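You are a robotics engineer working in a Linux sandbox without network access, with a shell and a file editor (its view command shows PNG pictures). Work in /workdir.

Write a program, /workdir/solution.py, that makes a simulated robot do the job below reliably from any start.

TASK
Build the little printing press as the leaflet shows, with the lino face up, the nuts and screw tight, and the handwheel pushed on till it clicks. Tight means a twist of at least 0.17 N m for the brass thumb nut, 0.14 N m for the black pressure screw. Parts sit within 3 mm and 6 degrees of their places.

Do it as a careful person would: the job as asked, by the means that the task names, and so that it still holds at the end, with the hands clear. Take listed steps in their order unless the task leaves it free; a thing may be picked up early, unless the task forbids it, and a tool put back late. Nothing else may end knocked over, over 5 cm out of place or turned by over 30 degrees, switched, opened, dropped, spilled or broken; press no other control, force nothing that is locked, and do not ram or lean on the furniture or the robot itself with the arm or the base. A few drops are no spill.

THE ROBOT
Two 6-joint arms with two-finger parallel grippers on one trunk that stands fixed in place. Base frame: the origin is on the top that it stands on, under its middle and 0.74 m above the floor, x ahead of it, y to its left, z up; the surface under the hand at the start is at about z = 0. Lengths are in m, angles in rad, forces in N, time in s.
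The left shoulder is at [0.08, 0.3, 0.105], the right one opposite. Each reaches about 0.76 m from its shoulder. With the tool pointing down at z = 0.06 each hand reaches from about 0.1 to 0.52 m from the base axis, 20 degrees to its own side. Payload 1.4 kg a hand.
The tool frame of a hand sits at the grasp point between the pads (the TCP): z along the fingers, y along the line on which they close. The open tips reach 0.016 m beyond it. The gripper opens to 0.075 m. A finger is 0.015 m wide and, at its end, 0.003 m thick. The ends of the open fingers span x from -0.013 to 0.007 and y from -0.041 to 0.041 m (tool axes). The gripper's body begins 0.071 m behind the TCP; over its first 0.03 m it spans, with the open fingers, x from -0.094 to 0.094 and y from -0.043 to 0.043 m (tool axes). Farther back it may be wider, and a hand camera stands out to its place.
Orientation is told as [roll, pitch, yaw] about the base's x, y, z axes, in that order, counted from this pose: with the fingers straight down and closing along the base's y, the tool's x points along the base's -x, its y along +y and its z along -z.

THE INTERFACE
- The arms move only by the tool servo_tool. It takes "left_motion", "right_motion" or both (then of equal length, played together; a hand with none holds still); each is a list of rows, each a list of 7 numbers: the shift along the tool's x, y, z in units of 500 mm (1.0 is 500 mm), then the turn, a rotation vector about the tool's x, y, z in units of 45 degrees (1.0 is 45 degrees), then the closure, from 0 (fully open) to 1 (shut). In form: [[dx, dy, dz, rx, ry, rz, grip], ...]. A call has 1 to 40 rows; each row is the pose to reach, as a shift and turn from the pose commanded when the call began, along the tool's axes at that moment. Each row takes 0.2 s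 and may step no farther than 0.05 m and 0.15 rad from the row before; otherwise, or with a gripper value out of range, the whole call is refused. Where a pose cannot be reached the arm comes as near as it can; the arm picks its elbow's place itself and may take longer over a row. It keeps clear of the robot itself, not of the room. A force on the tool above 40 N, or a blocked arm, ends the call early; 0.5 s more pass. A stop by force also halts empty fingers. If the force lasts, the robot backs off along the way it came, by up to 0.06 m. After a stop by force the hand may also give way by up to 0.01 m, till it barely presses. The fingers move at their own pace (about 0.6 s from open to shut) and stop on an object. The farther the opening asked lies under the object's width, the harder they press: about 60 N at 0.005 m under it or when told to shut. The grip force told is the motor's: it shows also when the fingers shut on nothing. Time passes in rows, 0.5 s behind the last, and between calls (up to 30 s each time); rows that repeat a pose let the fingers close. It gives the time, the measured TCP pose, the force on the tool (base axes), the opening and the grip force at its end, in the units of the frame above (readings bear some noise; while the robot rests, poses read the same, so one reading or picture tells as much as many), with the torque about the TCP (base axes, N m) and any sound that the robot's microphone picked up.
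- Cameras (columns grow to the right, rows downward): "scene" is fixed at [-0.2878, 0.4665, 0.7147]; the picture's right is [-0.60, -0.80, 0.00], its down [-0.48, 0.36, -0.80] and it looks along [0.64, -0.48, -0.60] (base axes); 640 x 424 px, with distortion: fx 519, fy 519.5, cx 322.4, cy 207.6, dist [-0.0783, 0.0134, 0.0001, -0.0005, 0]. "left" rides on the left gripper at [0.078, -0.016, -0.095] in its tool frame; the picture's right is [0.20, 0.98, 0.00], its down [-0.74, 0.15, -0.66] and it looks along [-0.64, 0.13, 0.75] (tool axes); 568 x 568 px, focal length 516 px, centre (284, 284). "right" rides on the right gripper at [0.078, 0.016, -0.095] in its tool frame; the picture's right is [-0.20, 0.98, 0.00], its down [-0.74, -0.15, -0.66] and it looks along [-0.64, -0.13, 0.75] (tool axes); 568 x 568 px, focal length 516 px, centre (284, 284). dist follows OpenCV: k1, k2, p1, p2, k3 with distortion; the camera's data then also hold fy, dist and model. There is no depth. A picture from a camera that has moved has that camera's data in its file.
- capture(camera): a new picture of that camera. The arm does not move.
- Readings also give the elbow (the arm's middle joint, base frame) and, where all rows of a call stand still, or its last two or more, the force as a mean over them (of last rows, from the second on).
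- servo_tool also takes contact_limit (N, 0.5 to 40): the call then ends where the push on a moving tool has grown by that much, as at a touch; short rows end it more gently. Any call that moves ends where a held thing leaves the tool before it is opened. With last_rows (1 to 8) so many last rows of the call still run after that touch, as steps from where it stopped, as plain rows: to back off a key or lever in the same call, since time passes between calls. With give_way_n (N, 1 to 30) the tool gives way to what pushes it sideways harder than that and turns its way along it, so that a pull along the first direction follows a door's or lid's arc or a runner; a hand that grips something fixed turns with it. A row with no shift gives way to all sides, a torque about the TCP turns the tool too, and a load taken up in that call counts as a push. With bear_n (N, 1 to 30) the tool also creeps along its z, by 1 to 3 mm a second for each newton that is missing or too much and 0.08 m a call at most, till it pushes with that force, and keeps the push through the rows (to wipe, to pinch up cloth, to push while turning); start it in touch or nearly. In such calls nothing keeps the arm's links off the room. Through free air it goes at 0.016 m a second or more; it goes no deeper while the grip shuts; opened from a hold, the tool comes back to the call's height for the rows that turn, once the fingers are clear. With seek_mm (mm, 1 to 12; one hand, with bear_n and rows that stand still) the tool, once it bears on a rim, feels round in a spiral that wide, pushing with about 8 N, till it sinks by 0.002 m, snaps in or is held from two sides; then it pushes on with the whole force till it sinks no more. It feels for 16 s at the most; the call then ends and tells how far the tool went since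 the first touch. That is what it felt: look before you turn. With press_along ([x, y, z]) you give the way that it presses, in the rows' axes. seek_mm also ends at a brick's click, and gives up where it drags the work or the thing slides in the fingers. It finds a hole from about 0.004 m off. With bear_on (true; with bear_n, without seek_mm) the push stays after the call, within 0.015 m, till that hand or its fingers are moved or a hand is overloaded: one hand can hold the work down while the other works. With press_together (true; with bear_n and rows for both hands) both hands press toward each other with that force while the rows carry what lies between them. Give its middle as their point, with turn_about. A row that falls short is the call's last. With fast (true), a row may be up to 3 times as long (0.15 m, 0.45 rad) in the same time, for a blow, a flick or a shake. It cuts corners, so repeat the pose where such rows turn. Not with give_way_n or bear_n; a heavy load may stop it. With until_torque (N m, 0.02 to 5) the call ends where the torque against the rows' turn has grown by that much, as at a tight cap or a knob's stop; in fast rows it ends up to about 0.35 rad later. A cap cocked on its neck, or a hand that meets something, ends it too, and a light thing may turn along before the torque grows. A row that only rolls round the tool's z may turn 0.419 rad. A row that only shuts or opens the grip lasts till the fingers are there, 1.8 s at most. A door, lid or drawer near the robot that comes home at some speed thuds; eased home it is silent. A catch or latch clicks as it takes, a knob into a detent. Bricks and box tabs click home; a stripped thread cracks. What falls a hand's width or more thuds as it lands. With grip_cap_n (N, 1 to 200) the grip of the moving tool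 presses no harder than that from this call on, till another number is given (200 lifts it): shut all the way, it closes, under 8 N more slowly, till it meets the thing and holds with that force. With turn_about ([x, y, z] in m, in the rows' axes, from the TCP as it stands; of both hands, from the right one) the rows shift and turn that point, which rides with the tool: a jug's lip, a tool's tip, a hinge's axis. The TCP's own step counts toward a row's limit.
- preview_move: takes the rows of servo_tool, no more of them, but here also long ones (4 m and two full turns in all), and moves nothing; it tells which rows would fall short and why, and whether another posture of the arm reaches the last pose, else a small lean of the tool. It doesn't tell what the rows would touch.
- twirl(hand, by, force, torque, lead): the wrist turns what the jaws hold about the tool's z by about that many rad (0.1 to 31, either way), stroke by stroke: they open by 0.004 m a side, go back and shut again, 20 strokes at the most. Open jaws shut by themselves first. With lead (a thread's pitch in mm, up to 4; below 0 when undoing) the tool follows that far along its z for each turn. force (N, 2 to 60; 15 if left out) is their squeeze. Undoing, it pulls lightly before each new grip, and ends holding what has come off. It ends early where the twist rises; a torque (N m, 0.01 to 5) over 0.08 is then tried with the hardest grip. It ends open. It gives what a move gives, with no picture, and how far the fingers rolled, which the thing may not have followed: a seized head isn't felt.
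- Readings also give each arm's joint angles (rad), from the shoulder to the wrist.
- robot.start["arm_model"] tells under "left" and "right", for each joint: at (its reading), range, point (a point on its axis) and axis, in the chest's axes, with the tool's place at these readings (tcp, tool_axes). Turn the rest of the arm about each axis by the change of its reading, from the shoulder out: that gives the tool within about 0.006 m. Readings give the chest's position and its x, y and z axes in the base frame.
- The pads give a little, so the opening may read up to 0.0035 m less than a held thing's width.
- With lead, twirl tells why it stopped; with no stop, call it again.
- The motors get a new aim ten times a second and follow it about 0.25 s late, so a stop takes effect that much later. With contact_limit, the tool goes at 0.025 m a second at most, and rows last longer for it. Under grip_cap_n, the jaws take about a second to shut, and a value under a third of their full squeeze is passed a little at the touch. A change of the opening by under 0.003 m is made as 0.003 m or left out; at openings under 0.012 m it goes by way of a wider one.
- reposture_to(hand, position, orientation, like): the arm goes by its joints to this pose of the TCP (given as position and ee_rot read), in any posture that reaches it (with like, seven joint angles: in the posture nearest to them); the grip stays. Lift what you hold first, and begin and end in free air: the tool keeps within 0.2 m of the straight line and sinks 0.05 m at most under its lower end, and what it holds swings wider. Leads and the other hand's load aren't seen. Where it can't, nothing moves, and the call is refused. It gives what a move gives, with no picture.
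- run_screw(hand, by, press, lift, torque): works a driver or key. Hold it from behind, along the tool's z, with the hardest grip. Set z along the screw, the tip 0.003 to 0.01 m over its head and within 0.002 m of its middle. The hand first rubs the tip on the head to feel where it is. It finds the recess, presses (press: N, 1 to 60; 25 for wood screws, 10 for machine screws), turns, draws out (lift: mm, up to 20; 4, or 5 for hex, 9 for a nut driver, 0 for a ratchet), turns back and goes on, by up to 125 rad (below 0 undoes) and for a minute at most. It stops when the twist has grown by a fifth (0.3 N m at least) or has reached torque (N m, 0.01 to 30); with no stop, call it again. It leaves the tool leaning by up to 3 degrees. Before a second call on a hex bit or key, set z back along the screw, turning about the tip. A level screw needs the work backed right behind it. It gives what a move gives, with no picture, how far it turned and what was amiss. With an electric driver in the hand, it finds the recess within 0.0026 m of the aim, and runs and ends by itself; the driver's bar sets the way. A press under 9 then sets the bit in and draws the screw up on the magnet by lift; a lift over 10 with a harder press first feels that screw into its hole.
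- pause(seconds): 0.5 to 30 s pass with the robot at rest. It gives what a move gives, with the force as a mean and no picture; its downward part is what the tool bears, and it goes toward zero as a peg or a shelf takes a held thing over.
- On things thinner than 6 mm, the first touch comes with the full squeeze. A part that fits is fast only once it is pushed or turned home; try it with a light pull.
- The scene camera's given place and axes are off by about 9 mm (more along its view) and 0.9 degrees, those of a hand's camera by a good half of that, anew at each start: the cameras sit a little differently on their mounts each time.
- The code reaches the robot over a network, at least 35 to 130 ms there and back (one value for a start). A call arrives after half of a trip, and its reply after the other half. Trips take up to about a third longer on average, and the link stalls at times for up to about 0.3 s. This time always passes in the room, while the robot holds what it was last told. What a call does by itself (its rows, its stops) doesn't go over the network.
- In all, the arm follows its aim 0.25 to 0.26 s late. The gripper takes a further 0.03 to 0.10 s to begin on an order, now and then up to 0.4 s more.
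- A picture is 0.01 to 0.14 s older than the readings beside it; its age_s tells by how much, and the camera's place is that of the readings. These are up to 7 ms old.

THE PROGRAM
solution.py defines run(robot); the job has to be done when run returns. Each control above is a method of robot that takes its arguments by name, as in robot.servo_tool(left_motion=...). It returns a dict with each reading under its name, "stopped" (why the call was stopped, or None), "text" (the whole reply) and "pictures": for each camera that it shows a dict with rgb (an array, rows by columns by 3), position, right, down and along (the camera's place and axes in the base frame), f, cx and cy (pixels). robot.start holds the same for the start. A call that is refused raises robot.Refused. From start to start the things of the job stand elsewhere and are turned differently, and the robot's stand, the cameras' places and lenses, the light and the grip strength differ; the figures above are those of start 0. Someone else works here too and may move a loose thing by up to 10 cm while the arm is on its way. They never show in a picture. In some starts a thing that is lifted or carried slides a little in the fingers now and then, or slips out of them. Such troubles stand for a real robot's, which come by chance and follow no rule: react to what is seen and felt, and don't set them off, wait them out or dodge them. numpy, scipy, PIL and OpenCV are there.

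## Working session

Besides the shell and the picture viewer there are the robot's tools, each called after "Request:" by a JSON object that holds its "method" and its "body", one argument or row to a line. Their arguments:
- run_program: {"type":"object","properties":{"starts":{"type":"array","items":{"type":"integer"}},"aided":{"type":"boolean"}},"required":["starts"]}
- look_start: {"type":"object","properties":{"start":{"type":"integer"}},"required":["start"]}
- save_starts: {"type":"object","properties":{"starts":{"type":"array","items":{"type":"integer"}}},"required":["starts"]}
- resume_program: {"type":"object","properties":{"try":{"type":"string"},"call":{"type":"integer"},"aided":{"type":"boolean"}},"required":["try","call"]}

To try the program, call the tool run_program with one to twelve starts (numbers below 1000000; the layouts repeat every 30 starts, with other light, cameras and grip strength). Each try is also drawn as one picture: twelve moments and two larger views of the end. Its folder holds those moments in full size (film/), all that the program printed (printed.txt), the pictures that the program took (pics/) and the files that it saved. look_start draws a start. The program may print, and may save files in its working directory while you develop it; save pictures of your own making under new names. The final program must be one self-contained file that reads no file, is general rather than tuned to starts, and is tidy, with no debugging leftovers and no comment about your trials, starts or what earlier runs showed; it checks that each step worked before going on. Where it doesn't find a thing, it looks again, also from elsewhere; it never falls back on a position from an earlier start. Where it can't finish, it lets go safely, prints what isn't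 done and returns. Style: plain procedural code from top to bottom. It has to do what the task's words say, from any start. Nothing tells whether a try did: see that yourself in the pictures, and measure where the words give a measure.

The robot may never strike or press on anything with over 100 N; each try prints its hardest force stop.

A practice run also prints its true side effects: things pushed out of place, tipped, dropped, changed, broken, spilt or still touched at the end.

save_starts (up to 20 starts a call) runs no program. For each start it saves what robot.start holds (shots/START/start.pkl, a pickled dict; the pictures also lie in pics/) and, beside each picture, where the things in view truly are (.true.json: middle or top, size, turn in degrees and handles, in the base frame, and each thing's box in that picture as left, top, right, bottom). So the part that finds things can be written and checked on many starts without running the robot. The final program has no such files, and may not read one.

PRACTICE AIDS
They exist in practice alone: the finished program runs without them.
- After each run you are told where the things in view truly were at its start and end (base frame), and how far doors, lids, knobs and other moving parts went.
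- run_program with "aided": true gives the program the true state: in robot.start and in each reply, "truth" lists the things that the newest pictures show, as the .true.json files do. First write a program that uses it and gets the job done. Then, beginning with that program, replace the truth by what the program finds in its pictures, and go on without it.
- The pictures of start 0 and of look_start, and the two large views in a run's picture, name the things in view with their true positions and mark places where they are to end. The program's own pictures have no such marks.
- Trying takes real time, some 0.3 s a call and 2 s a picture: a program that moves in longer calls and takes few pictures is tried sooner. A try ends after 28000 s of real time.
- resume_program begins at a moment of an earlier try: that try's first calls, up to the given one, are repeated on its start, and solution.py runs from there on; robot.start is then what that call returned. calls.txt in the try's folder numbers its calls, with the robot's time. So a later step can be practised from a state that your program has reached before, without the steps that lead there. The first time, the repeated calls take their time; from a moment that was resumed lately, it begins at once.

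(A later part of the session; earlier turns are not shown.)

```bash
cd /workdir; cat src/i_handling.py
```

```text
# ---------------------------------------------------------------- taking and putting down

IN_HAND = np.array([2, 0.5, 2, 1, 4, 1])
ON_FRAME = (1, 1, 0.3, 0.2, 0.2, 0.7)


def raised(pose, height, way=Z):
    return moved(height * way) @ pose


def tool_of(arm):
    return tool_at(arm, arm.joints)


def withdraw(arm, height, way=Z):
    """Draws the hand straight back, as far as the arm allows."""
    lifts = np.array([raised(tool_of(arm), lift, way) for lift in np.linspace(0, max(height, MM), 12)])
    joints = joints_for(arm, lifts)
    worth = np.isfinite(strain(arm, joints, 0)) + np.linspace(1, 1.5, len(lifts))
    follow(arm, line_to(arm, lifts[(worth * (joint_room(arm, joints) > 0).all(1)).argmax()]))


def stray(part, pose):
    """How far a part's corners lie from where they would at a pose, or at any that looks the same."""
    corners = part.shape.cloud
    return length(apply_all(pose @ part.kind.twins, corners) - apply(part.pose, corners)).max(1).min()


def nearest_twin(kind, pose, like):
    """The pose that looks the same as pose and is turned most like another."""
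    twins = pose @ kind.twins
    twin = twins[np.sum(twins[:, :3, :3] * like[:3, :3], axis=(1, 2)).argmax()]
    if kind.round:
        old, new = like[:3, :3] @ kind.axis, twin[:3, :3] @ kind.axis
        twin[:3, :3] = (rigid(unit(np.cross(old, new)) * angle_between(old, new)) @ like)[:3, :3]
    return twin


def refit(view, part, spread):
    """Fits a part anew near its known pose. Tells whether it shows there."""
    known = part.pose
    score, share = best_fit(view, part, [known], spread, 18 + 3 * spread[0])
    seen = score > 0.66 and share > 0.25 and (tint_score(view, part, scenery()) > 0.3 or score > 0.8)
    part.pose = nearest_twin(part.kind, part.pose, known) if seen else known
    return seen


def hand_tie(view, part):
    """A belief that a part sits in the fingers about as it was taken."""
    return tie(view, invert(view.arm.eye), part, part.grasp, IN_HAND)


def fit_held(view):
    """Finds how the part sits in the fingers of the hand that took a picture. Gives the fit's score."""
    part, fits = view.arm.held, []
    tool = view.pose @ invert(view.arm.eye)
    strays = world.chance.normal(size=(40, 6)) * IN_HAND * np.repeat([MM, PI / 180], 3)
    poses = np.array([tool @ untwist(step) @ invert(part.grasp) for step in strays])
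    for part.pose in [tool @ invert(part.grasp)] + [pose for _, pose in slide(view, part.shape, poses, 4, 1)[:3]]:
        adjust([part], [(view, part)], [hand_tie(view, part)], scenery(), np.geomspace(5, 1, 8))
        fits.append((fit_score(view, part, scenery())[0], part.pose))
        if fits[-1][0] > 0.85:
            break
    score, pose = max(fits, key=lambda fit: fit[0])
    part.pose = nearest_twin(part.kind, pose, tool @ invert(part.grasp))
    part.grasp = invert(part.pose) @ tool
    return score


def pick(arm, part, grasp):
    """Takes a part. The hand's camera leads the fingers round it."""
    park(other(arm))
    set_fingers(arm, grasp.opening * MM)
    way = way_out(part.pose @ grasp.pose)
    world.failures.append(part.pose @ grasp.pose)
    travel(arm, joints_for(arm, raised(part.pose @ grasp.pose, HOVER, way)))
    try:
        for height, spread in ((HOVER / 2, (10, 10, 5, 4, 4, 6)), (0, (2, 2, 2, 2, 2, 2))):
            known, view = part.pose, snap(arm)
            if share_in_sight(view, part) > 0.3 and not refit(view, part, spread) or stray(part, known) > 0.02:
                raise Trouble("the %s is not where it was seen" % part.kind.name)
            short = glide(arm, raised(part.pose @ grasp.pose, height, way), height > 0) @ way
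        if short > 4 * MM:
            raise Trouble("the fingers do not get round the %s" % part.kind.name)
        part.grasp, part.width = invert(part.pose) @ tool_of(arm), grasp.width
        set_fingers(arm, 0)
        if abs(arm.opening / MM + 1 - grasp.width) > 3:
            set_fingers(arm, grasp.opening * MM)
            raise Trouble("the fingers did not close well on the %s" % part.kind.name)
        part.grasp[:3, 3] -= part.grasp[:3, 1] * ((part.grasp[:3, 3] - grasp.pose[:3, 3]) @ part.grasp[:3, 1])
        arm.held, part.state, part.spare_poses = part, "held", shifted_poses(part)
    finally:
        withdraw(arm, HOVER, Z if arm.held else way)
    fit_held(snap(arm))
    world.failures.pop()


def let_go(arm, state):
    relax(arm)
    part, arm.held = arm.held, None
    part.state = state
    set_fingers(arm, min(part.width + 7, 75) * MM)


def held_grasp(part):
    return Record(poses=part.grasp[None], widths=[part.width], openings=[part.width])


def put_down(arm, poses):
    """Puts the held part on the board, in the first of these poses that the hand has room for."""
    part = arm.held
    maps = maps_around(part, 2, 8)
    park(other(arm))
    for drop, pose in [*itertools.product((4 * MM, 12 * MM), poses), *itertools.product((4 * MM, 20 * MM, 50 * MM), part.spare_poses)]:
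        costs, _ = grasp_costs(arm, part.kind, held_grasp(part), pose, maps, [HOVER * Z, drop * Z], drop, True)
        if np.isfinite(costs).any():
            tool = pose @ part.kind.twins[costs.argmin()] @ part.grasp
            if manages(travel, arm, joints_for(arm, raised(tool, HOVER))):
                for _ in range(3):
                    if advance(arm, raised(tool, -6 * MM)) < drop + 0.01:
                        break
                let_go(arm, "loose")
                return withdraw(arm, HOVER)
            if not arm.held:
                return
    raise Trouble("there is no place to put the %s down" % part.kind.name)


# ---------------------------------------------------------------- setting parts in

def landmarks(view):
    """The frame, and those of its parts that show in a view."""
    return [world.frame] + [part for part in world.parts if part.state == "fitted" and share_in_sight(view, part) > 0.3]


def register(view):
    """Corrects a view's pose, and with it the arm's, by the press in it. Tells whether the press shows."""
    known, marks, fits = view.pose, landmarks(view), []
    belief = tie(ORIGIN, known, view, HERE, (4, 4, 4, 1, 1, 1))
    for shift in likely_shifts(view, marks, scenery(), 0.009) + [np.zeros(3)]:
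        view.pose = moved(-shift) @ known
        adjust([view], [(view, mark) for mark in marks], [belief], scenery(), np.geomspace(5, 1, 8))
        scores, shares = np.transpose([fit_score(view, mark, scenery()) for mark in marks])
        fits.append((np.average(scores, weights=shares * [len(mark.shape.edges) for mark in marks] + 1e-6), view.pose))
        if fits[-1][0] > 0.78:
            break
    score, pose = max(fits, key=lambda fit: fit[0])
    view.pose = pose if score > 0.64 else known
    if score > 0.72 and not view.arm.held and min(length(sighting[0] - view.joints) for sighting in view.arm.sightings) > 0.15:
        note_sighting(view)
    move_view(view, view.pose)
    return score > 0.64


def move_view(view, pose):
    arm = view.arm
    view.pose, arm.offset = pose, pose @ invert(camera_at(arm, view.joints)) @ arm.offset
    if arm.held:
        arm.held.pose = tool_of(arm) @ invert(arm.held.grasp)


def watch(arm, path):
    """Brings the other hand's camera to where it sees the held part from the side, clear of the arm's path."""
    part, watcher = arm.held, other(arm)
    swept = balls(arm, path).reshape(-1, 3)
    own, last = (unit(camera_at(each, each.joints)[:3, 3] - middle_of(part)) for each in (arm, watcher))

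    def dislike(joints, ways):
        room = ball_gap(balls(watcher, joints), RADII, swept, np.tile(RADII, len(path)))
        return np.where(room > 0.015, 4 * (ways @ own) ** 2 + 4 * (ways[:, 2] - 0.4) ** 2 + 2 * (ways @ last > 0.96), np.inf)

    set_fingers(watcher, FULL_OPENING)
    return look_at(watcher, part, 0.19 + part.shape.radius / 2, 0.37, dislike)


def measure(own, side, base):
    """Finds a held part and its base in the frame, from the hand's own picture and the other's. Gives its score in both.

    The part hides much of the press from its own hand, so the side view also gets to say where that hand is."""
    arm, part = own.arm, own.arm.held
    views = [own, side] if side and register(side) else [own]
    modelled = own.pose
    register(own)
    fit_held(own)
    bases = without([base], [world.frame])
    ties = [tie(ORIGIN, view.pose, view, HERE, (1, 1, 3, 0.3, 0.3, 0.3)) for view in views[1:]] + [anchor(base, ON_FRAME) for base in bases]
    free, fits, held = [own, part] + views[1:] + bases, [], invert(own.pose) @ part.pose
    known = [item.pose for item in free]
    starts = [(own.pose, part.pose, 1)]
    if len(views) > 1:
        depths = np.array([raised(part.pose, off, unit(middle_of(part) - own.pose[:3, 3])) for off in np.arange(-14, 15, 2) * MM])
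        starts += [(own.pose, pose, 1) for _, pose in slide(side, part.shape, depths, 6, 1)[:2]]
        part.pose = modelled @ held
        shifts = [0 * Z] + likely_shifts(side, [part], scenery(), 0.012)[:2]
        starts += [(moved(shift) @ modelled, moved(shift) @ part.pose, 2) for shift in shifts]
    for eye, start, slack in starts:
        for item, pose in zip(free, [eye, start] + known[2:]):
            item.pose = pose
        beliefs = [tie(ORIGIN, eye, own, HERE, (slack, slack, 3, 0.3, 0.3, 0.3)), hand_tie(own, part)]
        adjust(free, list(itertools.product(views, [part, world.frame] + bases)), ties + beliefs, scenery(), np.geomspace(5, 1, 8))
        scores = [fit_score(view, part, scenery())[0] for view in views]
        fits.append((sum(scores) + 0.5 * fit_score(own, world.frame, scenery())[0] - 0.04 * bool(fits), scores, [item.pose for item in free]))
        if scores[-1] > 0.82:
            break
    _, scores, poses = max(fits, key=lambda fit: fit[0])
    for item, pose in zip(free, poses):
        item.pose = pose
    tool = own.pose @ invert(arm.eye)
    part.grasp = invert(nearest_twin(part.kind, part.pose, tool @ invert(part.grasp))) @ tool
    for view in views:
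        move_view(view, view.pose)
    return scores[0], sum(scores[1:])


def line_up(arm, step, entry, gate, tolerance):
    """Brings the held part to a gate before its place, till both cameras see it in line."""
    part, watcher, seen = arm.held, other(arm), True
    for attempt in range(8):
        glide(arm, raised(base_pose(step) @ entry, gate, way_of(step)) @ part.grasp)
        if seen and shows(watcher, part):
            side = snap(watcher)
        else:
            side = watch(arm, line_to(arm, base_pose(step) @ entry @ part.grasp, 0.03))
        own_score, side_score = measure(snap(arm), side, base_of(step))
        seen = side_score > 0.6 or attempt > 2 and own_score > 0.72
        misses = apply(part.pose, part.shape.cloud) - apply(base_pose(step) @ entry, part.shape.cloud)
        if seen and length(np.cross(misses, way_of(step))).max() < tolerance * (1 + 0.2 * attempt):
            return
    raise Trouble("the %s cannot be lined up" % part.kind.name)


def tap_in(arm, step, tool):
    """Taps on the rim with the held part, each time at the likeliest spot that is left, and turns it a little where it jams.

    Gives the pose with which it goes in."""
    way, hub = way_of(step), invert(arm.held.grasp)[:3, 3]
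    across = world.frame.pose[:3, :3] @ np.diag(step.narrow) @ world.frame.pose[:3, :3].T
    spots = world.chance.normal(0, 1.5 * MM, (400, 3)) @ across
    chances, drift = np.exp(-0.5 * (length(spots) / (1.2 * MM)) ** 2), np.zeros(3)
    for _ in range(5):
        spot = spots[chances.argmax()]
        glide(arm, raised(moved(spot - drift) @ tool, step.gates[-1], way))
        for force, turn in ((1.8, 0), (4, 0), (4, 1), (4, -1)):
            turned = turned_about(apply(tool, hub), turn * way * 0.6 * MM / arm.held.shape.high[:2].max()) @ tool
            glide(arm, raised(moved(spot - drift) @ turned, step.rim - 1.5 * MM, way), False, lead_for(arm, hub, -force * way))
            miss = apply(tool_of(arm), hub) - apply(tool, hub)
            landed = miss @ across
            log('tap', force, turn, spot * 1000, miss * 1000)
            if length(landed) > 4.5 * MM:
                return None
            if miss @ way < max(step.rim - 4.5 * MM, step.guided):
                return moved(landed / 2) @ turned
            if force == 4 and (step.twist or miss @ way > step.rim - MM):
                break
        drift += 0.4 * (landed - spot)
        chances *= 1 - 0.6 * np.exp(-(length(spots - landed) / MM) ** 2)
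    return None


def lower_in(arm, step, tool, stop):
    """Brings the held part from its last gate toward a pose, up to stop before it. Tells whether it got far enough."""
    way, hub = way_of(step), invert(arm.held.grasp)[:3, 3]
    tool = tap_in(arm, step, tool) if step.rim else tool
    if tool is None:
        return False
    goal = raised(tool, stop, way)
    if (tool_of(arm) - goal)[:3, 3] @ way < 8 * MM or advance(arm, goal) < 5 * MM:
        glide(arm, goal, False, lead_for(arm, hub, -1.5 * way) * bool(step.twist))
    log('sunk', (apply(tool_of(arm), hub) - apply(tool, hub)) * 1000)
    return (apply(tool_of(arm), hub) - apply(tool, hub)) @ way < step.guided


def set_in(arm, step):
    """Carries the held part to its place, sets it in and lets go."""
    part, way = arm.held, way_of(step)
    costs, stops = seat_costs(arm, part, held_grasp(part), step)
    if not np.isfinite(costs.min()):
        raise Trouble("the %s does not sit well in the fingers" % part.kind.name)
    entry, stop = step.entry @ part.kind.twins[costs.argmin()], stops.ravel()[costs.argmin()] - MM

    def tool_out(height):
        return raised(base_pose(step) @ entry, height, way) @ part.grasp

    def still_out():
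        return (tool_of(arm) - tool_out(0))[:3, 3] @ way

    park(other(arm))
    world.failures.append(tool_out(0))
    travel(arm, joints_for(arm, tool_out(step.gates[0] + 0.005)))
    try:
        line_up(arm, step, entry, step.gates[0], 3 * MM)
        for _ in range(4):
            line_up(arm, step, entry, step.gates[-1], 1.7 * MM)
            world.clicked = False
            if lower_in(arm, step, tool_out(0), stop) and (step.name != "handwheel" or push_on(arm, -way)):
                world.failures.pop()
                return let_go(arm, "set")
        raise Trouble("the %s does not go in" % part.kind.name)
    finally:
        withdraw(arm, step.gates[0] + 0.005 - still_out(), way)


def shows(arm, thing):
    view = foreseen(arm, arm.joints)
    return length(view.pose[:3, 3] - middle_of(thing)) < 0.4 and share_in_sight(view, thing) > 0.35


def offset_from(part, place):
    """The shift of a part's middle from a place, and the way that its top leans, both in the axes of the place."""
    relative = invert(nearest_twin(part.kind, place, part.pose)) @ part.pose
    turn = place[:3, :3].T @ nearest_twin(part.kind, place, part.pose)[:3, :3]
    return turn @ (apply(relative, part.shape.centre) - part.shape.centre), turn @ twist(relative)[3:]


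def is_at(part, place):
    shift, turn = offset_from(part, place)
    return length(shift) < 2.2 * MM and abs(shift[2]) < 1.5 * MM and length(turn) < np.radians(4)


def check_place(part, step, place):
    """Looks at a part and its base, and once more from elsewhere if the part seems off. Tells whether it is at a place."""
    bases = without([base_of(step)], [world.frame])
    guesses = [base_pose(step) @ place, nearest_twin(part.kind, part.pose, base_pose(step) @ place)]
    part.pose, tried, views = guesses[0], [np.zeros(3)], []
    for attempt, arm in enumerate(sorted(world.arms, key=lambda arm: (not shows(arm, part), -arm.opening)) * 2):
        before = part.pose
        if attempt == 0 and shows(arm, part):
            view = snap(arm)
        else:
            park(other(arm))
            set_fingers(arm, FULL_OPENING)
            view = look_at(arm, part, 0.19 + part.shape.radius / 2, 0.33, lambda joints, ways: 2 * (ways @ np.array(tried).T).max(1))
        tried.append(unit(camera_at(arm, arm.joints)[:3, 3] - middle_of(part)))
        score, share = best_fit(view, part, guesses, (2, 2, 4, 2, 2, 2)) if view and register(view) else (0, 0)
        if score > 0.7 and share > 0.25:
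            beliefs = [anchor(part, [0.5] * 6, nearest_twin(part.kind, guesses[0], part.pose))] + [anchor(base, ON_FRAME) for base in bases]
            adjust([part] + bases, list(itertools.product(views + [view], [part] + bases)), beliefs, scenery(), (5, 4, 3, 2, 1.5, 1, 1))
            score = fit_score(view, part, scenery())[0] + 0.4 * tint_score(view, part, scenery())
        if score < 0.7 or share < 0.25:
            part.pose = before
            continue
        views.append(view)
        part.pose = nearest_twin(part.kind, part.pose, guesses[0])
        if is_at(part, base_pose(step) @ place) or len(views) > 1:
            break
    if not views:
        if part.state != "fitted":
            forget(part)
        raise Trouble("the %s is not seen in its place" % part.kind.name)
    return is_at(part, base_pose(step) @ place)


def poking_pose(part, point, way, distance, dislike=lambda arm, tools: 0):
    """An arm and a pose in which its shut fingertips touch a point of a part, with room to push on."""
    before, after = (widened(height_map(obstacles(apart)), 1) for apart in (None, part))
    tips = fingers_shape(0).corners[fingers_shape(0).corners[:, 2] > 0.015]
    yaw, pitch, roll = world.chance.uniform(-1, 1, (3, 4000)) * [[PI], [1.2], [0.6]]
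    tools = spin(2, yaw) @ spin(1, pitch) @ spin(0, roll) @ TOOL_DOWN
    ends = apply_all(tools, tips - tips.mean(0))
    tools[:, :3, 3] = point - tools[:, :3, :3] @ tips.mean(0) - way * (ends @ way).max(1)[:, None]
    arms = [arm for arm in world.arms if not arm.held]
    costs = np.array([reach_costs(arm, tools, [HOVER * Z - 0.006 * way, distance * way]) + dislike(arm, tools) for arm in arms])
    costs -= 2 * tools[:, :3, 2] @ way
    for a, k in zip(*np.unravel_index(np.argsort(costs, axis=None)[:np.isfinite(costs).sum()], costs.shape)):
        points = apply(tools[k], hand_points(arms[a].side, 0, 0))
        if min(headroom(before, points - 0.006 * way), headroom(after, points + distance * way)) > 1.5 * MM:
            return arms[a], tools[k]
    raise Trouble("the fingertips do not get at the %s" % part.kind.name)


def bring_tips(arm, tool, way):
    """Brings the shut fingertips to just before a pose in which they touch something."""
    park(other(arm))
    set_fingers(arm, 0)
    travel(arm, joints_for(arm, raised(tool, HOVER * Z - 0.006 * way, 1)))
    for height in (HOVER / 3, 0):
        register(snap(arm))
        glide(arm, raised(tool, height * Z - 0.006 * way, 1))
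    register(snap(arm))


def push_home(part, step):
    """Pushes a part that stands off its place along one axis. A flat one is slid toward its lower side."""
    seat = base_pose(step) @ step.seat
    part.pose = nearest_twin(part.kind, part.pose, seat)
    shift, turn = offset_from(part, seat)
    if step.name in ("bed", "lino"):
        shift = (shift + 0.03 * np.cross(Z, turn)) * (X + Y)
    back = np.sign(shift) * (np.abs(shift) == np.abs(shift).max())
    way = -seat[:3, :3] @ back
    face = part.shape.centre + back * (part.shape.high - part.shape.centre)
    path = apply(seat, face) - apply(part.pose, face)
    distance = max(path @ way, 0) + (1.2 * MM if step.name == "lino" else 0.2 * MM)
    arm, tool = poking_pose(part, apply(part.pose, face) + (path - way * (path @ way)) / 3, way, distance)
    bring_tips(arm, tool, way)
    glide(arm, raised(tool, distance, way), False)
    withdraw(arm, 0.012, -way)
    withdraw(arm, HOVER + 0.03)
    part.pose = moved(distance * way) @ part.pose
```

```bash
cd /workdir; cat src/k_job.py src/z_run.py; cat dev/spy.py
```

```text
# ---------------------------------------------------------------- the job

def empty_hands():
    for arm in world.arms:
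        if arm.held:
            put_down(arm, table_poses(arm.held))


def settle(part, step):
    """Brings a part that was set in all the way home."""
    tight = not step.twist
    for attempt in range(6):
        if check_place(part, step, step.seat if attempt else step.entry) and tight and (attempt or step.direct):
            return
        shift, turn = offset_from(part, base_pose(step) @ step.seat)
        if length(turn) > 0.3 or length(shift[:2]) > (4 * MM if step.twist else 25 * MM):
            break
        if step.twist:
            tight = screw_down(part, step)
        else:
            push_home(part, step)
    part.state, part.credit = "loose", 2
    raise Trouble("the %s does not sit in its place" % step.name)


def fit_part(step):
    """Does one step of the leaflet."""
    part = None
    for attempt in range(14):
        try:
            empty_hands()
            if not part or part.state != "set":
                part = find(world.kinds[step.name])
                arm, grasp, downs = plan(part, step, 2.5 + attempt)
                pick(arm, part, grasp)
                if downs:
                    put_down(arm, downs)
                    continue
                set_in(arm, step)
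            if step.name != "handwheel":
                settle(part, step)
            part.state, part.step = "fitted", step
            return map_ground()
        except FAULTS as trouble:
            print(trouble)
    raise Trouble("the %s could not be fitted" % step.name)


def keep_bed_home():
    """Pushes the bed back where later work has slid it along. Tells whether it is at its place."""
    bed, lino = fitted("bed"), fitted("lino")
    for attempt in range(4):
        before = bed.pose
        try:
            if attempt:
                push_home(bed, bed.step)
            if check_place(bed, bed.step, bed.step.seat):
                return True
        except FAULTS as trouble:
            print(trouble)
        finally:
            lino.pose = bed.pose @ invert(before) @ lino.pose
    return False


def begin(robot):
    """Finds the press frame, and calibrates both arms with it."""
    world.robot, world.kinds, world.chance = robot, make_kinds(), np.random.default_rng(0)
    world.arms = [make_arm(robot.start, name) for name in ("left", "right")]
    world.fixtures, world.parts, world.failures, world.mistakes, world.margin = [], [], [], [], 0.035
    take(robot.start)
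    for arm in world.arms:
        arm.aim, arm.sample = arm.joints, make_view(robot.start["pictures"][arm.name], HERE)
        find_fingers(arm, [arm.sample])
    find_frame()
    for arm in world.arms:
        calibrate(arm)
    world.margin, world.unseen, world.looker = 0.012, promise(CELLS), None
    map_ground()


def clear_away():
    """Puts down what is still held, and draws both hands back."""
    manages(empty_hands)
    for arm in world.arms:
        manages(park, arm)


def run(robot):
    undone = ["fit the " + step.name for step in STEPS]
    try:
        begin(robot)
        survey()
        for step in STEPS:
            fit_part(step)
            undone.pop(0)
            if step.name == "lino":
                keep_bed_home()
        if not keep_bed_home():
            undone.append("bring the bed back to its place")
    except FAULTS as trouble:
        print(trouble)
    clear_away()
    print("Not done: " + ", ".join(undone) if undone else "The press is built.")
import pickle as _pk,time as _tm,traceback as _tb,os as _os,glob as _gl
np.set_printoptions(precision=1,suppress=True,linewidth=200)
class Spy:
    def __init__(s,robot): s.r=robot;s.start=robot.start;s.Refused=robot.Refused;s.log=[];s.truth=None;s.n=0;s.t=0;s.stop_at=9999
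    def __getattr__(s,name):
        def call(**kw):
            assert _tm.time()-_T0<LIMIT and s.n<s.stop_at,'time is up'
            r=getattr(s.r,name)(**kw);s.n+=1;s.truth=r.get('truth',s.truth);s.t=r.get('time',s.t)
            if r.get('stopped'): log('STOPPED',r['stopped'])
            if name!='capture' and any(w in r.get('text','') for w in ('heard',)): log('SOUND',[l for l in r['text'].split('\n') if any(w in l for w in ('sound','click','thud','crack','heard'))])
            s.log.append((name,kw,{k:v for k,v in r.items() if k!='pictures'}));return r
        return call
LIMIT=5000;_T0=_tm.time();_L=open('log.txt','w');_last=[None]
def log(*a): _print('%d'%getattr(getattr(world,'robot',None),'n',0),*a,file=_L,flush=True)
_print=print
def print(*a): log('PRINT',*a)
def ft(arm): return 'F',np.array(world.reading[arm.name+'_wrist_force']),'T',np.array(world.reading[arm.name+'_wrist_torque'])*100,'w %.1f g %.0f'%(arm.opening*1000,world.reading[arm.name+'_grasp_force'])
def mm(T): return np.r_[twist(T)[:3]*1000,np.degrees(twist(T)[3:])]
def rel(p): return mm(invert(world.frame.pose)@p)
def state():
    return dict(n=world.robot.n,frame=world.frame.pose,unseen=world.unseen,margin=world.margin,failures=world.failures,
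      arms=[{k:v for k,v in vars(a).items() if k not in('held','sample')}|dict(held=next((i for i,p in enumerate(world.parts) if p is a.held),None),sample=Record(f=a.sample.f,size=a.sample.size,centre=a.sample.centre)) for a in world.arms],
      parts=[{k:v for k,v in vars(p).items() if k not in('kind','shape')}|dict(kind=p.kind.name) for p in world.parts])
def checkpoint(name): _pk.dump(state(),open('ck_%s.pkl'%name,'wb'));log('checkpoint',name,'sim %.0f real %.0f'%(world.robot.t,_tm.time()-_T0))
def restore(robot,d):
    global _T0;_T0=_tm.time()
    if isinstance(d,str): d=_pk.load(open(_gl.glob(d)[0],'rb'))
    world.robot,world.kinds,world.chance=robot,make_kinds(),np.random.default_rng(0);robot.n=d['n']
    world.frame=make_thing(frame_shape(),d['frame'],None);world.fixtures=[world.frame,make_thing(board_shape(),d['frame']),make_thing(surroundings_shape(),d['frame'])]
    world.unseen,world.margin,world.failures,world.looker=d['unseen'],d['margin'],d['failures'],None;world.mistakes=[]
    world.parts=[Record(**p|dict(kind=world.kinds[p['kind']],shape=world.kinds[p['kind']].shape)) for p in d['parts']]
    world.arms=[Record(**a|dict(held=None if a['held'] is None else world.parts[a['held']])) for a in d['arms']]
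    for p in world.parts:
        if p.state=='fitted': p.step=min((s for s in STEPS if s.name==p.kind.name),key=lambda s:length((world.frame.pose@s.seat-p.pose)[:3,3]))
    map_ground()
_o=dict(globals())
def snap(arm):
    v=_o['snap'](arm);v.n=world.robot.n;_os.makedirs('v',exist_ok=True);cv2.imwrite('v/%04d.png'%v.n,v.rgb.astype(np.uint8)[...,::-1])
    if hasattr(world,'unseen'): _pk.dump(state()|dict(arm=arm.name,white=v.white,truth=world.robot.truth),open('v/%04d.pkl'%v.n,'wb'))
    return v
def draw(view,things,tag=''):
    im=(255*(view.rgb/255.)**0.6).astype(np.uint8);U=[edge_pixels(view,invert(view.pose)@t.pose,seen_edges(view,t,scenery()))[1] for t in things]
    u=project(view,apply(invert(view.pose)@things[0].pose,things[0].shape.cloud));c=(u.min(0)+u.max(0))/2;r=min(284,(u.max(0)-u.min(0)).max()*0.7+40);c=(c.clip(r,568-r)-r).astype(int);r=int(2*r)
    im=cv2.resize(im[c[1]:c[1]+r,c[0]:c[0]+r],(400,400),interpolation=cv2.INTER_CUBIC if r<400 else cv2.INTER_AREA)
    for k,uv in enumerate(U):
        for u in uv: cv2.circle(im,tuple((((u-c+0.5)*400/r-0.5)*16).astype(int)),12,[(255,0,255),(0,255,255),(255,255,0)][k%3],-1,cv2.LINE_AA,4)
    im=np.ascontiguousarray(im[::-1,::-1]);cv2.putText(im,'%d%s %s'%(view.n,view.arm.name[0],tag),(3,16),0,0.55,(255,255,0),2);_os.makedirs('o',exist_ok=True);cv2.imwrite('o/%04d.jpg'%view.n,im[...,::-1])
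def hook(name,after):
    if name not in _o: return
    def f(*a,**k):
        r=_o[name](*a,**k);after(r,*a,**k);return r
    globals()[name]=f
sc=lambda v,p:'%.2f/%.2f/%.2f'%(*fit_score(v,p,scenery()),tint_score(v,p,scenery()))
hook('refit',lambda r,v,p,s:(log('refit',r,sc(v,p),rel(p.pose)),draw(v,[p],'refit')))
hook('examine',lambda r,v,p:(log('examine',p.kind.name,'%.2f'%p.credit,sc(v,p),rel(p.pose)),draw(v,[p],'examine')))
hook('fit_held',lambda r,v,*a:(_last[0] is not None and abs(_last[0].n-v.n)<2 or log('held %.2f'%r,mm(v.arm.held.grasp)),draw(v,[v.arm.held],'held')))
hook('register',lambda r,v:(_last.__setitem__(0,v),r or (log('register failed',sc(v,world.frame)),draw(v,[world.frame],'register'))))
def _m(r,own,side,base):
    arm=own.arm;views=[v for v in (own,side) if v];p=arm.held;log('measure',r[1]>0.6,*[sc(v,p)[:9]+':'+sc(v,world.frame)[:4] for v in views],rel(p.pose),'grasp',mm(p.grasp)[:3])
    for v in views: draw(v,[p,world.frame]+[base]*(base is not world.frame),'measure')
hook('measure',_m)
hook('plan',lambda r,p,s,t:log('plan',p.kind.name,r[0].name,'cost %.1f'%r[1].cost,'w',r[1].width,mm(r[1].pose),len(r[2])))
hook('advance',lambda r,arm,*a:log('advance short %.1f'%(r*1000),'F',np.array(world.reading[arm.name+'_wrist_force'])))
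hook('glide',lambda r,arm,tool,free=True,lead=0:log('  glide' if free else '  press',r*1000,*([] if free else ['F',np.array(world.reading[arm.name+'_wrist_force'])])))
hook('poking_pose',lambda r,p,*a:log('poke',r[0].name,a[2]*1000,rel(r[1])[:3],r[1][:3,2]))
hook('set_fingers',lambda r,arm,o,*k:o==0 and not k and log('fingers %.0f -> %.1f'%(o*1000,arm.opening*1000)))
hook('turning_pose',lambda r,*a:log('turning',r[0].name,'lean %.0f span %.0f'%(np.degrees(np.arccos(-r[1][2,2])),np.degrees(r[2]))))
hook('check_place',lambda r,p,s,pl:(log('seat',p.kind.name,r,sc(_last[0],p),rel(p.pose),rel(base_pose(s))[:3] if s.base else ''),draw(_last[0],[p,world.frame],'seat')))
def saved(f):
    def run(robot):
        spy=Spy(robot);t0=_tm.time();c0=_tm.process_time()
        try: f(spy)
        except Exception: _print(_tb.format_exc()[-500:]);log(_tb.format_exc())
        _print('real %.0f s cpu %.0f s calls %d'%(_tm.time()-t0,_tm.process_time()-c0,spy.n))
        if type(robot).__name__!='Fake': _pk.dump(spy.log,open('calls.pkl','wb'))
    return run
```

```bash
cd /workdir; cat src/c_vision.py src/j_screwing.py src/j_wheel.py; cat dev/w.py dev/ds.py
```

```text
# ---------------------------------------------------------------- pictures

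def make_view(shot, pose):
    """A picture with its camera's pose. The image is scaled so that its grain is about one."""
    rgb = shot["rgb"].astype(np.float32)
    image = np.sqrt(cv2.GaussianBlur(rgb, (0, 0), 0.7) + 4)
    grain = np.median(length(image[:, 2:] - image[:, :-2]))
    return Record(rgb=rgb, image=image / max(grain, 0.05), pose=pose, f=shot["f"], size=np.array(rgb.shape[1::-1]),
                  centre=np.array([shot["cx"], shot["cy"]]) - 0.5, white=np.median(rgb, axis=(0, 1)),
                  screens=[], balls=np.zeros((0, 4)), maps={}, blurred={})


def project(view, points):
    """Pixels of points that are given in the camera's axes."""
    return points[..., :2] / np.maximum(points[..., 2:], 1e-3) * view.f + view.centre


def look_up(image, pixels):
    pixels = pixels.astype(np.float32).reshape(len(pixels), -1, 2)
    return cv2.remap(image, pixels[..., 0], pixels[..., 1], cv2.INTER_LINEAR, borderMode=cv2.BORDER_REPLICATE)


def outline(shape, eye):
    """The edge samples that an eye sees on the shape alone."""
    towards = eye - shape.edges[:, :3]
    one, two = (np.sum(towards * shape.edges[:, k:k + 3], axis=1) > 0 for k in (6, 9))
    edges = shape.edges[(one ^ two) | (one & two & shape.sharp)]
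    return edges[~hidden(shape, eye, edges[:, :3])]


def facing_skin(shape, eye):
    index = np.nonzero(np.sum(unit(eye - shape.skin[:, :3]) * shape.skin[:, 3:], axis=1) > 0.15)[0]
    return index[~hidden(shape, eye, shape.skin[index, :3])]


def in_sight(view, thing, points, screens):
    """Which points of a thing lie in the picture and behind none of the screens."""
    placed = apply(thing.pose, points)
    local = apply(invert(view.pose), placed)
    pixels = project(view, local)
    clear = (pixels > 4).all(1) & (pixels < view.size - 5).all(1) & (local[:, 2] > 0.02)
    eye = view.pose[:3, 3]
    rays, reach = unit(placed - eye), length(placed - eye)[:, None]
    ahead = rays @ (view.balls[:, :3] - eye).T
    clear &= ~((length(view.balls[:, :3] - eye) ** 2 - ahead ** 2 < view.balls[:, 3] ** 2) & (ahead > 0) & (ahead < reach)).any(1)
    for screen in screens:
        middle = apply(screen.pose, screen.shape.centre) - eye
        near = clear & (middle @ middle - (rays @ middle) ** 2 < (screen.shape.radius + 2 * MM) ** 2)
        if screen is not thing and near.any():
            back = invert(screen.pose)
            clear[near] = ~hidden(screen.shape, apply(back, eye), apply(back, placed[near]), screen.swell)
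    return clear


def screens_of(view, things):
    """What may hide something in a view: the given things, and the hands as they stood then."""
    return list(things) + [Record(shape=shape, pose=view.pose @ pose, swell=swell) for shape, pose, swell in view.screens]


def edge_pixels(view, relative, edges):
    """Camera points, pixels and image normals of edge samples."""
    points = apply(relative, edges[:, :3])
    pixels = project(view, points)
    along = unit(project(view, points + 0.1 * MM * edges[:, 3:6] @ relative[:3, :3].T) - pixels)
    return points, pixels, along[:, ::-1] * [1, -1]


def seen_edges(view, thing, things):
    edges = outline(thing.shape, apply(invert(thing.pose), view.pose[:3, 3]))
    return edges[in_sight(view, thing, edges[:, :3], screens_of(view, things))]


def coarseness(view, shape, points):
    """How many pixels a shape's knurls span in a picture."""
    return int(np.clip(shape.rough * view.f / points[:, 2].mean() + 0.5, 1, 4))


def match_edges(view, pixels, normals, width, coarse):
    """For each sample: the offset to the likeliest edge across it, in units of coarse pixels, and how good that edge is."""
    if coarse not in view.blurred:
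        view.blurred[coarse] = cv2.GaussianBlur(view.image, (0, 0), 0.01 + 0.7 * np.sqrt(coarse ** 2 - 1))
    reach = int(max(3, 2.5 * width))
    offsets = np.arange(-reach - 1, reach + 1.01, 0.5)
    line = pixels[:, None] + offsets[:, None] * normals[:, None] * coarse
    aside = normals[:, None, ::-1] * [coarse, -coarse]
    strands = [look_up(view.blurred[coarse], line + k * aside) for k in (-2, 0, 2)]
    profile = sum(strands) / 3
    across = length(profile[:, 3:-1] - profile[:, 1:-3])
    along = length((strands[2] - strands[0])[:, 2:-2]) / 4
    offsets = offsets[2:-2]
    peak = np.zeros_like(across)
    peak[:, 1:-1] = (across[:, 1:-1] > across[:, :-2]) & (across[:, 1:-1] >= across[:, 2:])
    worth = peak * across ** 2 / (across ** 2 + 2 + 2 * along ** 2) * np.exp(-0.5 * (offsets / width) ** 2)
    best, rows = worth.argmax(1).clip(1, len(offsets) - 2), np.arange(len(pixels))
    a, b, c = (across[rows, best + k] for k in (-1, 0, 1))
    return offsets[best] + 0.25 * np.clip((a - c) / np.minimum(a - 2 * b + c, -1e-6), -2, 2), worth[rows, best]


def tie(first, on_first, second, on_second, spread):
    """A belief that two places coincide, within spread (mm and degrees, in their own axes)."""
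    return first, on_first, second, on_second, 1 / (np.array(spread) * np.repeat([MM, PI / 180], 3))


def adjust(free, sights, ties, things, widths):
    """Moves the free views and things till the edges of all sights (view, thing) lie on the pictures' edges.

    Gives the covariance of the first of them, in its own axes."""
    place = {id(item): slice(6 * k, 6 * k + 6) for k, item in enumerate(free)}

    def spread_out(*parts):
        rows = np.zeros((len(parts[0][1]), 6 * len(free)))
        for item, columns in parts:
            if id(item) in place:
                rows[:, place[id(item)]] += columns
        return rows

    for round_, width in enumerate(widths):
        if round_ % 2 == 0:
            samples = [seen_edges(view, thing, things) for view, thing in sights]
        slopes, misses, worths = [np.zeros((0, 6 * len(free)))], [[]], [[]]
        for (view, thing), edges in zip(sights, samples):
            if len(edges) < 6:
                continue
            relative = invert(view.pose) @ thing.pose
            points, pixels, normals = edge_pixels(view, relative, edges)
            coarse = coarseness(view, thing.shape, points)
            miss, worth = match_edges(view, pixels, normals, width, coarse)
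            pull = np.c_[normals, -np.sum(normals * points[:, :2], axis=1) / points[:, 2]] * view.f / coarse / points[:, 2:]
            own = pull @ relative[:3, :3]
            slopes.append(spread_out((thing, np.c_[own, np.cross(edges[:, :3], own)]),
                                     (view, -np.c_[pull, np.cross(points, pull)])))
            misses.append(miss)
            worths.append(worth / max(1, width / 1.5) ** 2)
        slopes, misses, worths = np.vstack(slopes), np.concatenate(misses), np.concatenate(worths)
        stiffness, drive = np.eye(6 * len(free)) * 1e-3, np.zeros(6 * len(free))
        for first, on_first, second, on_second, weights in ties:
            rows = weights[:, None] * spread_out((first, -adjoint(invert(on_first))), (second, adjoint(invert(on_second))))
            stiffness += rows.T @ rows
            drive -= rows.T @ (weights * twist(invert(first.pose @ on_first) @ second.pose @ on_second))
        step = np.zeros(6 * len(free))
        for _ in range(4):
            weighted = slopes.T * (worths / (1 + ((misses - slopes @ step) / (0.5 * width)) ** 2))
            step = np.linalg.solve(weighted @ slopes + stiffness, weighted @ misses + drive)
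        for item in free:
            item.pose = item.pose @ untwist(step[place[id(item)]])
    return invert(weighted @ slopes + stiffness)[:6, :6]


def fit_score(view, thing, things):
    """How well the picture bears out a thing's edges, most of all its silhouette, and the share of them in sight."""
    eye = apply(invert(thing.pose), view.pose[:3, 3])
    whole = outline(thing.shape, eye)
    edges = whole[in_sight(view, thing, whole[:, :3], screens_of(view, things))]
    if len(edges) < 12:
        return 0, 0
    points, pixels, normals = edge_pixels(view, invert(view.pose) @ thing.pose, edges)
    misses, worths = match_edges(view, pixels, normals, 3, coarseness(view, thing.shape, points))
    hits = worths * (np.abs(misses) < 1.2)
    rim = np.prod([np.sum((eye - edges[:, :3]) * edges[:, k:k + 3], axis=1) for k in (6, 9)], axis=0) < 0
    present = np.average(np.minimum(hits / 0.5, 1), weights=0.3 + rim)
    return 0.4 * hits.sum() / (worths.sum() + 0.1) + 0.6 * present, len(edges) / len(whole)


# ---------------------------------------------------------------- screwing down
# The wrist cannot hold the hand upright over the press, so the hand leans and swings round the part's axis.

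TIP_CORNERS = fingers_shape(0).corners[fingers_shape(0).corners[:, 2] > 0.015]
KNURLS = {"nut": (22, 5.5), "screw": (30, 35)}
SWING = np.radians(7.5)


def turning_pose(part, step):
    """The arm, its pose on the part's base point and the angle for the longest easy stroke."""
    width, height = KNURLS[step.name]
    heights, best = widened(height_map(obstacles(part)), 4), (np.inf,)
    seat = base_pose(step)[:3, :3] @ step.seat[:3, 3] + base_pose(step)[:3, 3]
    for arm, lean in itertools.product(world.arms, np.radians(np.arange(-60, 61, 5))):
        tool = rigid(lean * Y) @ TOOL_DOWN
        ends = apply(tool, TIP_CORNERS) * (X + Z)
        tools = spin(2, -SWING * np.arange(48)) @ moved(height * MM * Z - ends[ends[:, 2].argmin()]) @ tool
        costs = reach_costs(arm, moved(seat) @ tools, [0 * Z, (part.pose[2, 3] - seat[2] + 0.012) * Z])
        fine = np.isfinite(costs)
        costs[fine] += 99 * (headroom(heights, apply_all(moved(seat) @ tools[fine], hand_points(arm.side, width, width + 24))) < 3 * MM)
        worst = np.maximum.accumulate([np.roll(costs, -k) for k in range(21)])[4:] + 40 / np.arange(4, 21)[:, None] + abs(lean)
        count, first = np.unravel_index(worst.argmin(), worst.shape)
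        best = min(best, (worst.min(), arm, tools[first], (count + 4) * SWING), key=lambda choice: choice[0])
    if best[0] > 50:
        raise Trouble("the hands have no room to turn the %s" % step.name)
    return best[1:]


def swung(tool, point, angles, shift):
    """A pose turned clockwise about the upright through a point, and shifted in step with the turn."""
    return [moved(shift * (k + 1) / len(angles)) @ turned_about(point, -angle * Z) @ tool for k, angle in enumerate(angles)]


def screw_down(part, step):
    """Turns a part down its thread stroke by stroke: lightly till it resists, then slowly and firmly till it is tight."""
    arm, grasp, span = turning_pose(part, step)
    width = KNURLS[step.name][0]
    park(other(arm))
    set_fingers(arm, (width + 24) * MM)
    travel(arm, joints_for(arm, moved(part.pose[:3, 3] + 0.012 * Z) @ grasp))
    drift, stops, turned = np.zeros(3), 0, 0
    try:
        while turned < 12 * 2 * PI:
            if not refit(snap(arm), part, (3, 3, 3, 0.3, 0.3, 0.3) if turned == 0 else (0.5, 0.5, 1, 0.3, 0.3, 0.3)) and turned == 0:
                raise Trouble("the %s is not seen between the fingers" % step.name)
            point = part.pose[:3, 3]
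            glide(arm, moved(point) @ grasp)
            set_fingers(arm, 0, 60 if stops else 18)
            if abs(arm.opening / MM + 1 - width) > 3:
                raise Trouble("the fingers did not close well on the %s" % step.name)
            start, droop = tool_of(arm), arm.droop
            angles = np.linspace(0, span / 2, 25)[1:] if stops else np.linspace(0, span, int(span / 0.11) + 2)[1:]
            path = swung(start, point, angles, drift * angles[-1] / span - 2 * MM * Z)
            follow(arm, postures_for(arm, path), until_torque=step.twist + 0.12 if stops else 0.14)
            stopped, angle = "torque" in (world.reading["stopped"] or ""), -twist(tool_of(arm) @ invert(start))[5]
            log('stroke',stops,stopped,'%.2f'%angle,'h %.1f'%((point-(base_pose(step)@step.seat)[:3,3])[2]*1000),(tool_of(arm) - turned_about(point, -angle * Z) @ start)[:3, 3]*1000,*ft(arm))
            if angle > 0.8 * span:
                drift = (drift + (tool_of(arm) - turned_about(point, -angle * Z) @ start)[:3, 3] * (X + Y)) / 2
            arm.droop = droop
            relax(arm)
            set_fingers(arm, (width + 24) * MM)
            stops, turned = (stops + 1 if stops < 2 or angle < 0.4 else 2) * stopped, turned + max(angle, 0.3)
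            if stops == 3:
                return True
            follow(arm, postures_for(arm, swung(raised(start, 4 * MM), point, np.arange(max(angle, 0.1), 0, -0.11), 0 * Z)))
    finally:
        set_fingers(arm, (width + 24) * MM)
        withdraw(arm, 0.04)
    return False


# ---------------------------------------------------------------- pushing the handwheel on

def bear(arm, tool, point, force):
    """Holds a pose with the commands so far ahead that the hand pushes on one of its points with a force."""
    aim = postures_for(arm, [tool])[0] + arm.droop + lead_for(arm, point, force)
    before = arm.aim, arm.droop
    if not send(arm, spaced(arm, arm.aim, aim, 0.004, 0.03) + [aim] * 2) and not world.reading["stopped"]:
        arm.aim, arm.droop = before


def steady_press(pusher, way, lead):
    """Bears down on the bridge with the free hand's fingertips, leaning against a push. Gives that hand's arm.

    The robot keeps the arms' commands apart, so this hand also leaves room for the other one's lead."""
    down = unit(-Z - 0.42 * way)

    def dislike(arm, tools):
        middles = balls(arm, joints_for(arm, tools))
        now, later = (ball_gap(middles, RADII, balls(pusher, pusher.joints + ahead), RADII) for ahead in (0, lead))
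        return np.where(now > 0.03, -40 * np.minimum(later, 0.015) - 2 * tools[:, :3, 2] @ down, np.inf)

    arm, tool = poking_pose(fitted("bridge"), apply(world.frame.pose, np.array([4, 42, 131.9]) * MM), down, 0, dislike)
    bring_tips(arm, tool, down)
    bear(arm, tool, TIP_CORNERS.mean(0), 4 * down)
    bear(arm, tool_of(arm), TIP_CORNERS.mean(0), 27 * down)
    return arm


def push_on(arm, way):
    """Pushes the held handwheel along its shaft ever harder till it clicks. Tells whether it did."""
    hub, start = invert(arm.held.grasp)[:3, 3], tool_of(arm)

    def push(force):
        bear(arm, raised(start, (tool_of(arm) - start)[:3, 3] @ way, way), hub, force * way)

    helper = steady_press(arm, way, lead_for(arm, hub, 24 * way))
    try:
        for force in range(6, 37, 3):
            push(force)
            if world.clicked:
                break
        push(0)
    finally:
        relax(helper)
        withdraw(helper, HOVER)
    return world.clicked
# whole run with checkpoints; a step that needs too many calls ends the run
_run=_o['run'];_k=[0];BUDGET=420
def fit_part(step):
    world.robot.stop_at=world.robot.n+BUDGET+200*bool(step.twist);_o['fit_part'](step);checkpoint('s%d'%next(k for k,s in enumerate(STEPS) if s is step))
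    world.robot.stop_at=9999
def survey():
    checkpoint('cal');_o['survey']();checkpoint('survey')
    for p in world.parts: log(p.kind.name,'%.2f'%p.credit,(middle_of(p)-world.frame.pose[:3,3])*1000)
def _resume(robot):
    global begin,survey,STEPS
    if RESUME:
        def begin(r): restore(r,RESUME[0])
        def survey(): pass
        f=fit_part
        globals()['fit_part']=lambda step: f(step) if RESUME[1]<=next(k for k,s in enumerate(STEPS) if s is step)<STOP else None
    _run(robot)
def print(*a):
    if a and isinstance(a[0],Exception) and not isinstance(a[0],Trouble): log(''.join(_tb.format_exception(a[0])))
    log('PRINT',*a)
    if str(a[0]).startswith(('Not done','The press is')): _print(*a)
RESUME=None;STOP=14;LIMIT=8000
run=saved(_resume)
# dataset helpers
from st import *
import re
TN={'bearing':'bronze fork bearing','block':'black pressure block','steel roller':'steel roller','rubber roller':'black rubber roller','bed':'press bed','lino':'lino block','yoke':'steel yoke','bridge':'green bridge plate','nut':'brass thumb nut','screw':'black pressure screw','handwheel':'red handwheel','frame':'press frame'}
def lines(runs,pat):
    for d in sorted(sum([glob.glob('/workdir/runs/%s'%(r.replace(':','_start') if ':' in r else r+'_start*')) for r in runs],[])):
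        k=-1
        for l in open(d+'/log.txt',errors='ignore'):
            m=re.match(r'\d+ checkpoint s(\d+)',l)
            if m: k=int(m[1])
            if re.match(r'\d+ '+pat,l): yield d.split('/')[-1].replace('_start',':'),int(l.split()[0]),k+1,l
def logged_pose(l):
    v=np.array(list(map(float,re.search(r'\[([^]]*)\]',l)[1].split())));return world.frame.pose@untwist(np.r_[v[:3]*MM,np.radians(v[3:])])
def true_of(v,name,near=None):
    ts=[t for t in v.truth or [] if t['name']==TN[name]]
    return min(ts,key=lambda t:0 if near is None else length(np.array(t['centre'])-near)) if ts else None
def pair(run,n):
    fs=[int(f[-8:-4]) for f in sorted(glob.glob(rundir(run)+'/v/*.pkl'))];m=fs[fs.index(n)-1];s0=state_at(run,m);own=state_at(run,n);w=other(own.arm)
    side=add_screens(make_view(dict(rgb=s0.rgb,f=s0.f,cx=s0.centre[0]+.5,cy=s0.centre[1]+.5),camera_at(w,w.joints)),w,w.joints);side.arm,side.joints,side.white,side.n,side.truth=w,w.joints,s0.white,m,s0.truth
    for p in world.parts:
        if p.state=='fitted': p.step=min((s for s in STEPS if s.name==p.kind.name),key=lambda s:length((world.frame.pose@s.seat-p.pose)[:3,3]))
    return own,side
def overlay(view,things,tag='',s=320):
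    im=(255*(view.rgb/255.)**0.6).astype(np.uint8);U=[edge_pixels(view,invert(view.pose)@t.pose,seen_edges(view,t,scenery()))[1] for t in things]
    u=project(view,apply(invert(view.pose)@things[0].pose,things[0].shape.cloud));c=(u.min(0)+u.max(0))/2;r=min(284,(u.max(0)-u.min(0)).max()*0.7+40);c=(c.clip(r,568-r)-r).astype(int);r=int(2*r)
    im=cv2.resize(im[c[1]:c[1]+r,c[0]:c[0]+r],(s,s),interpolation=cv2.INTER_CUBIC if r<s else cv2.INTER_AREA)
    for k,uv in enumerate(U):
        for u in uv: cv2.circle(im,tuple((((u-c+0.5)*s/r-0.5)*16).astype(int)),12,[(255,0,255),(0,255,255),(255,255,0)][k%3],-1,cv2.LINE_AA,4)
    im=np.ascontiguousarray(im[::-1,::-1]);cv2.putText(im,'%d%s %s'%(view.n,view.arm.name[0],tag),(3,16),0,0.55,(255,255,0),2);return im
```

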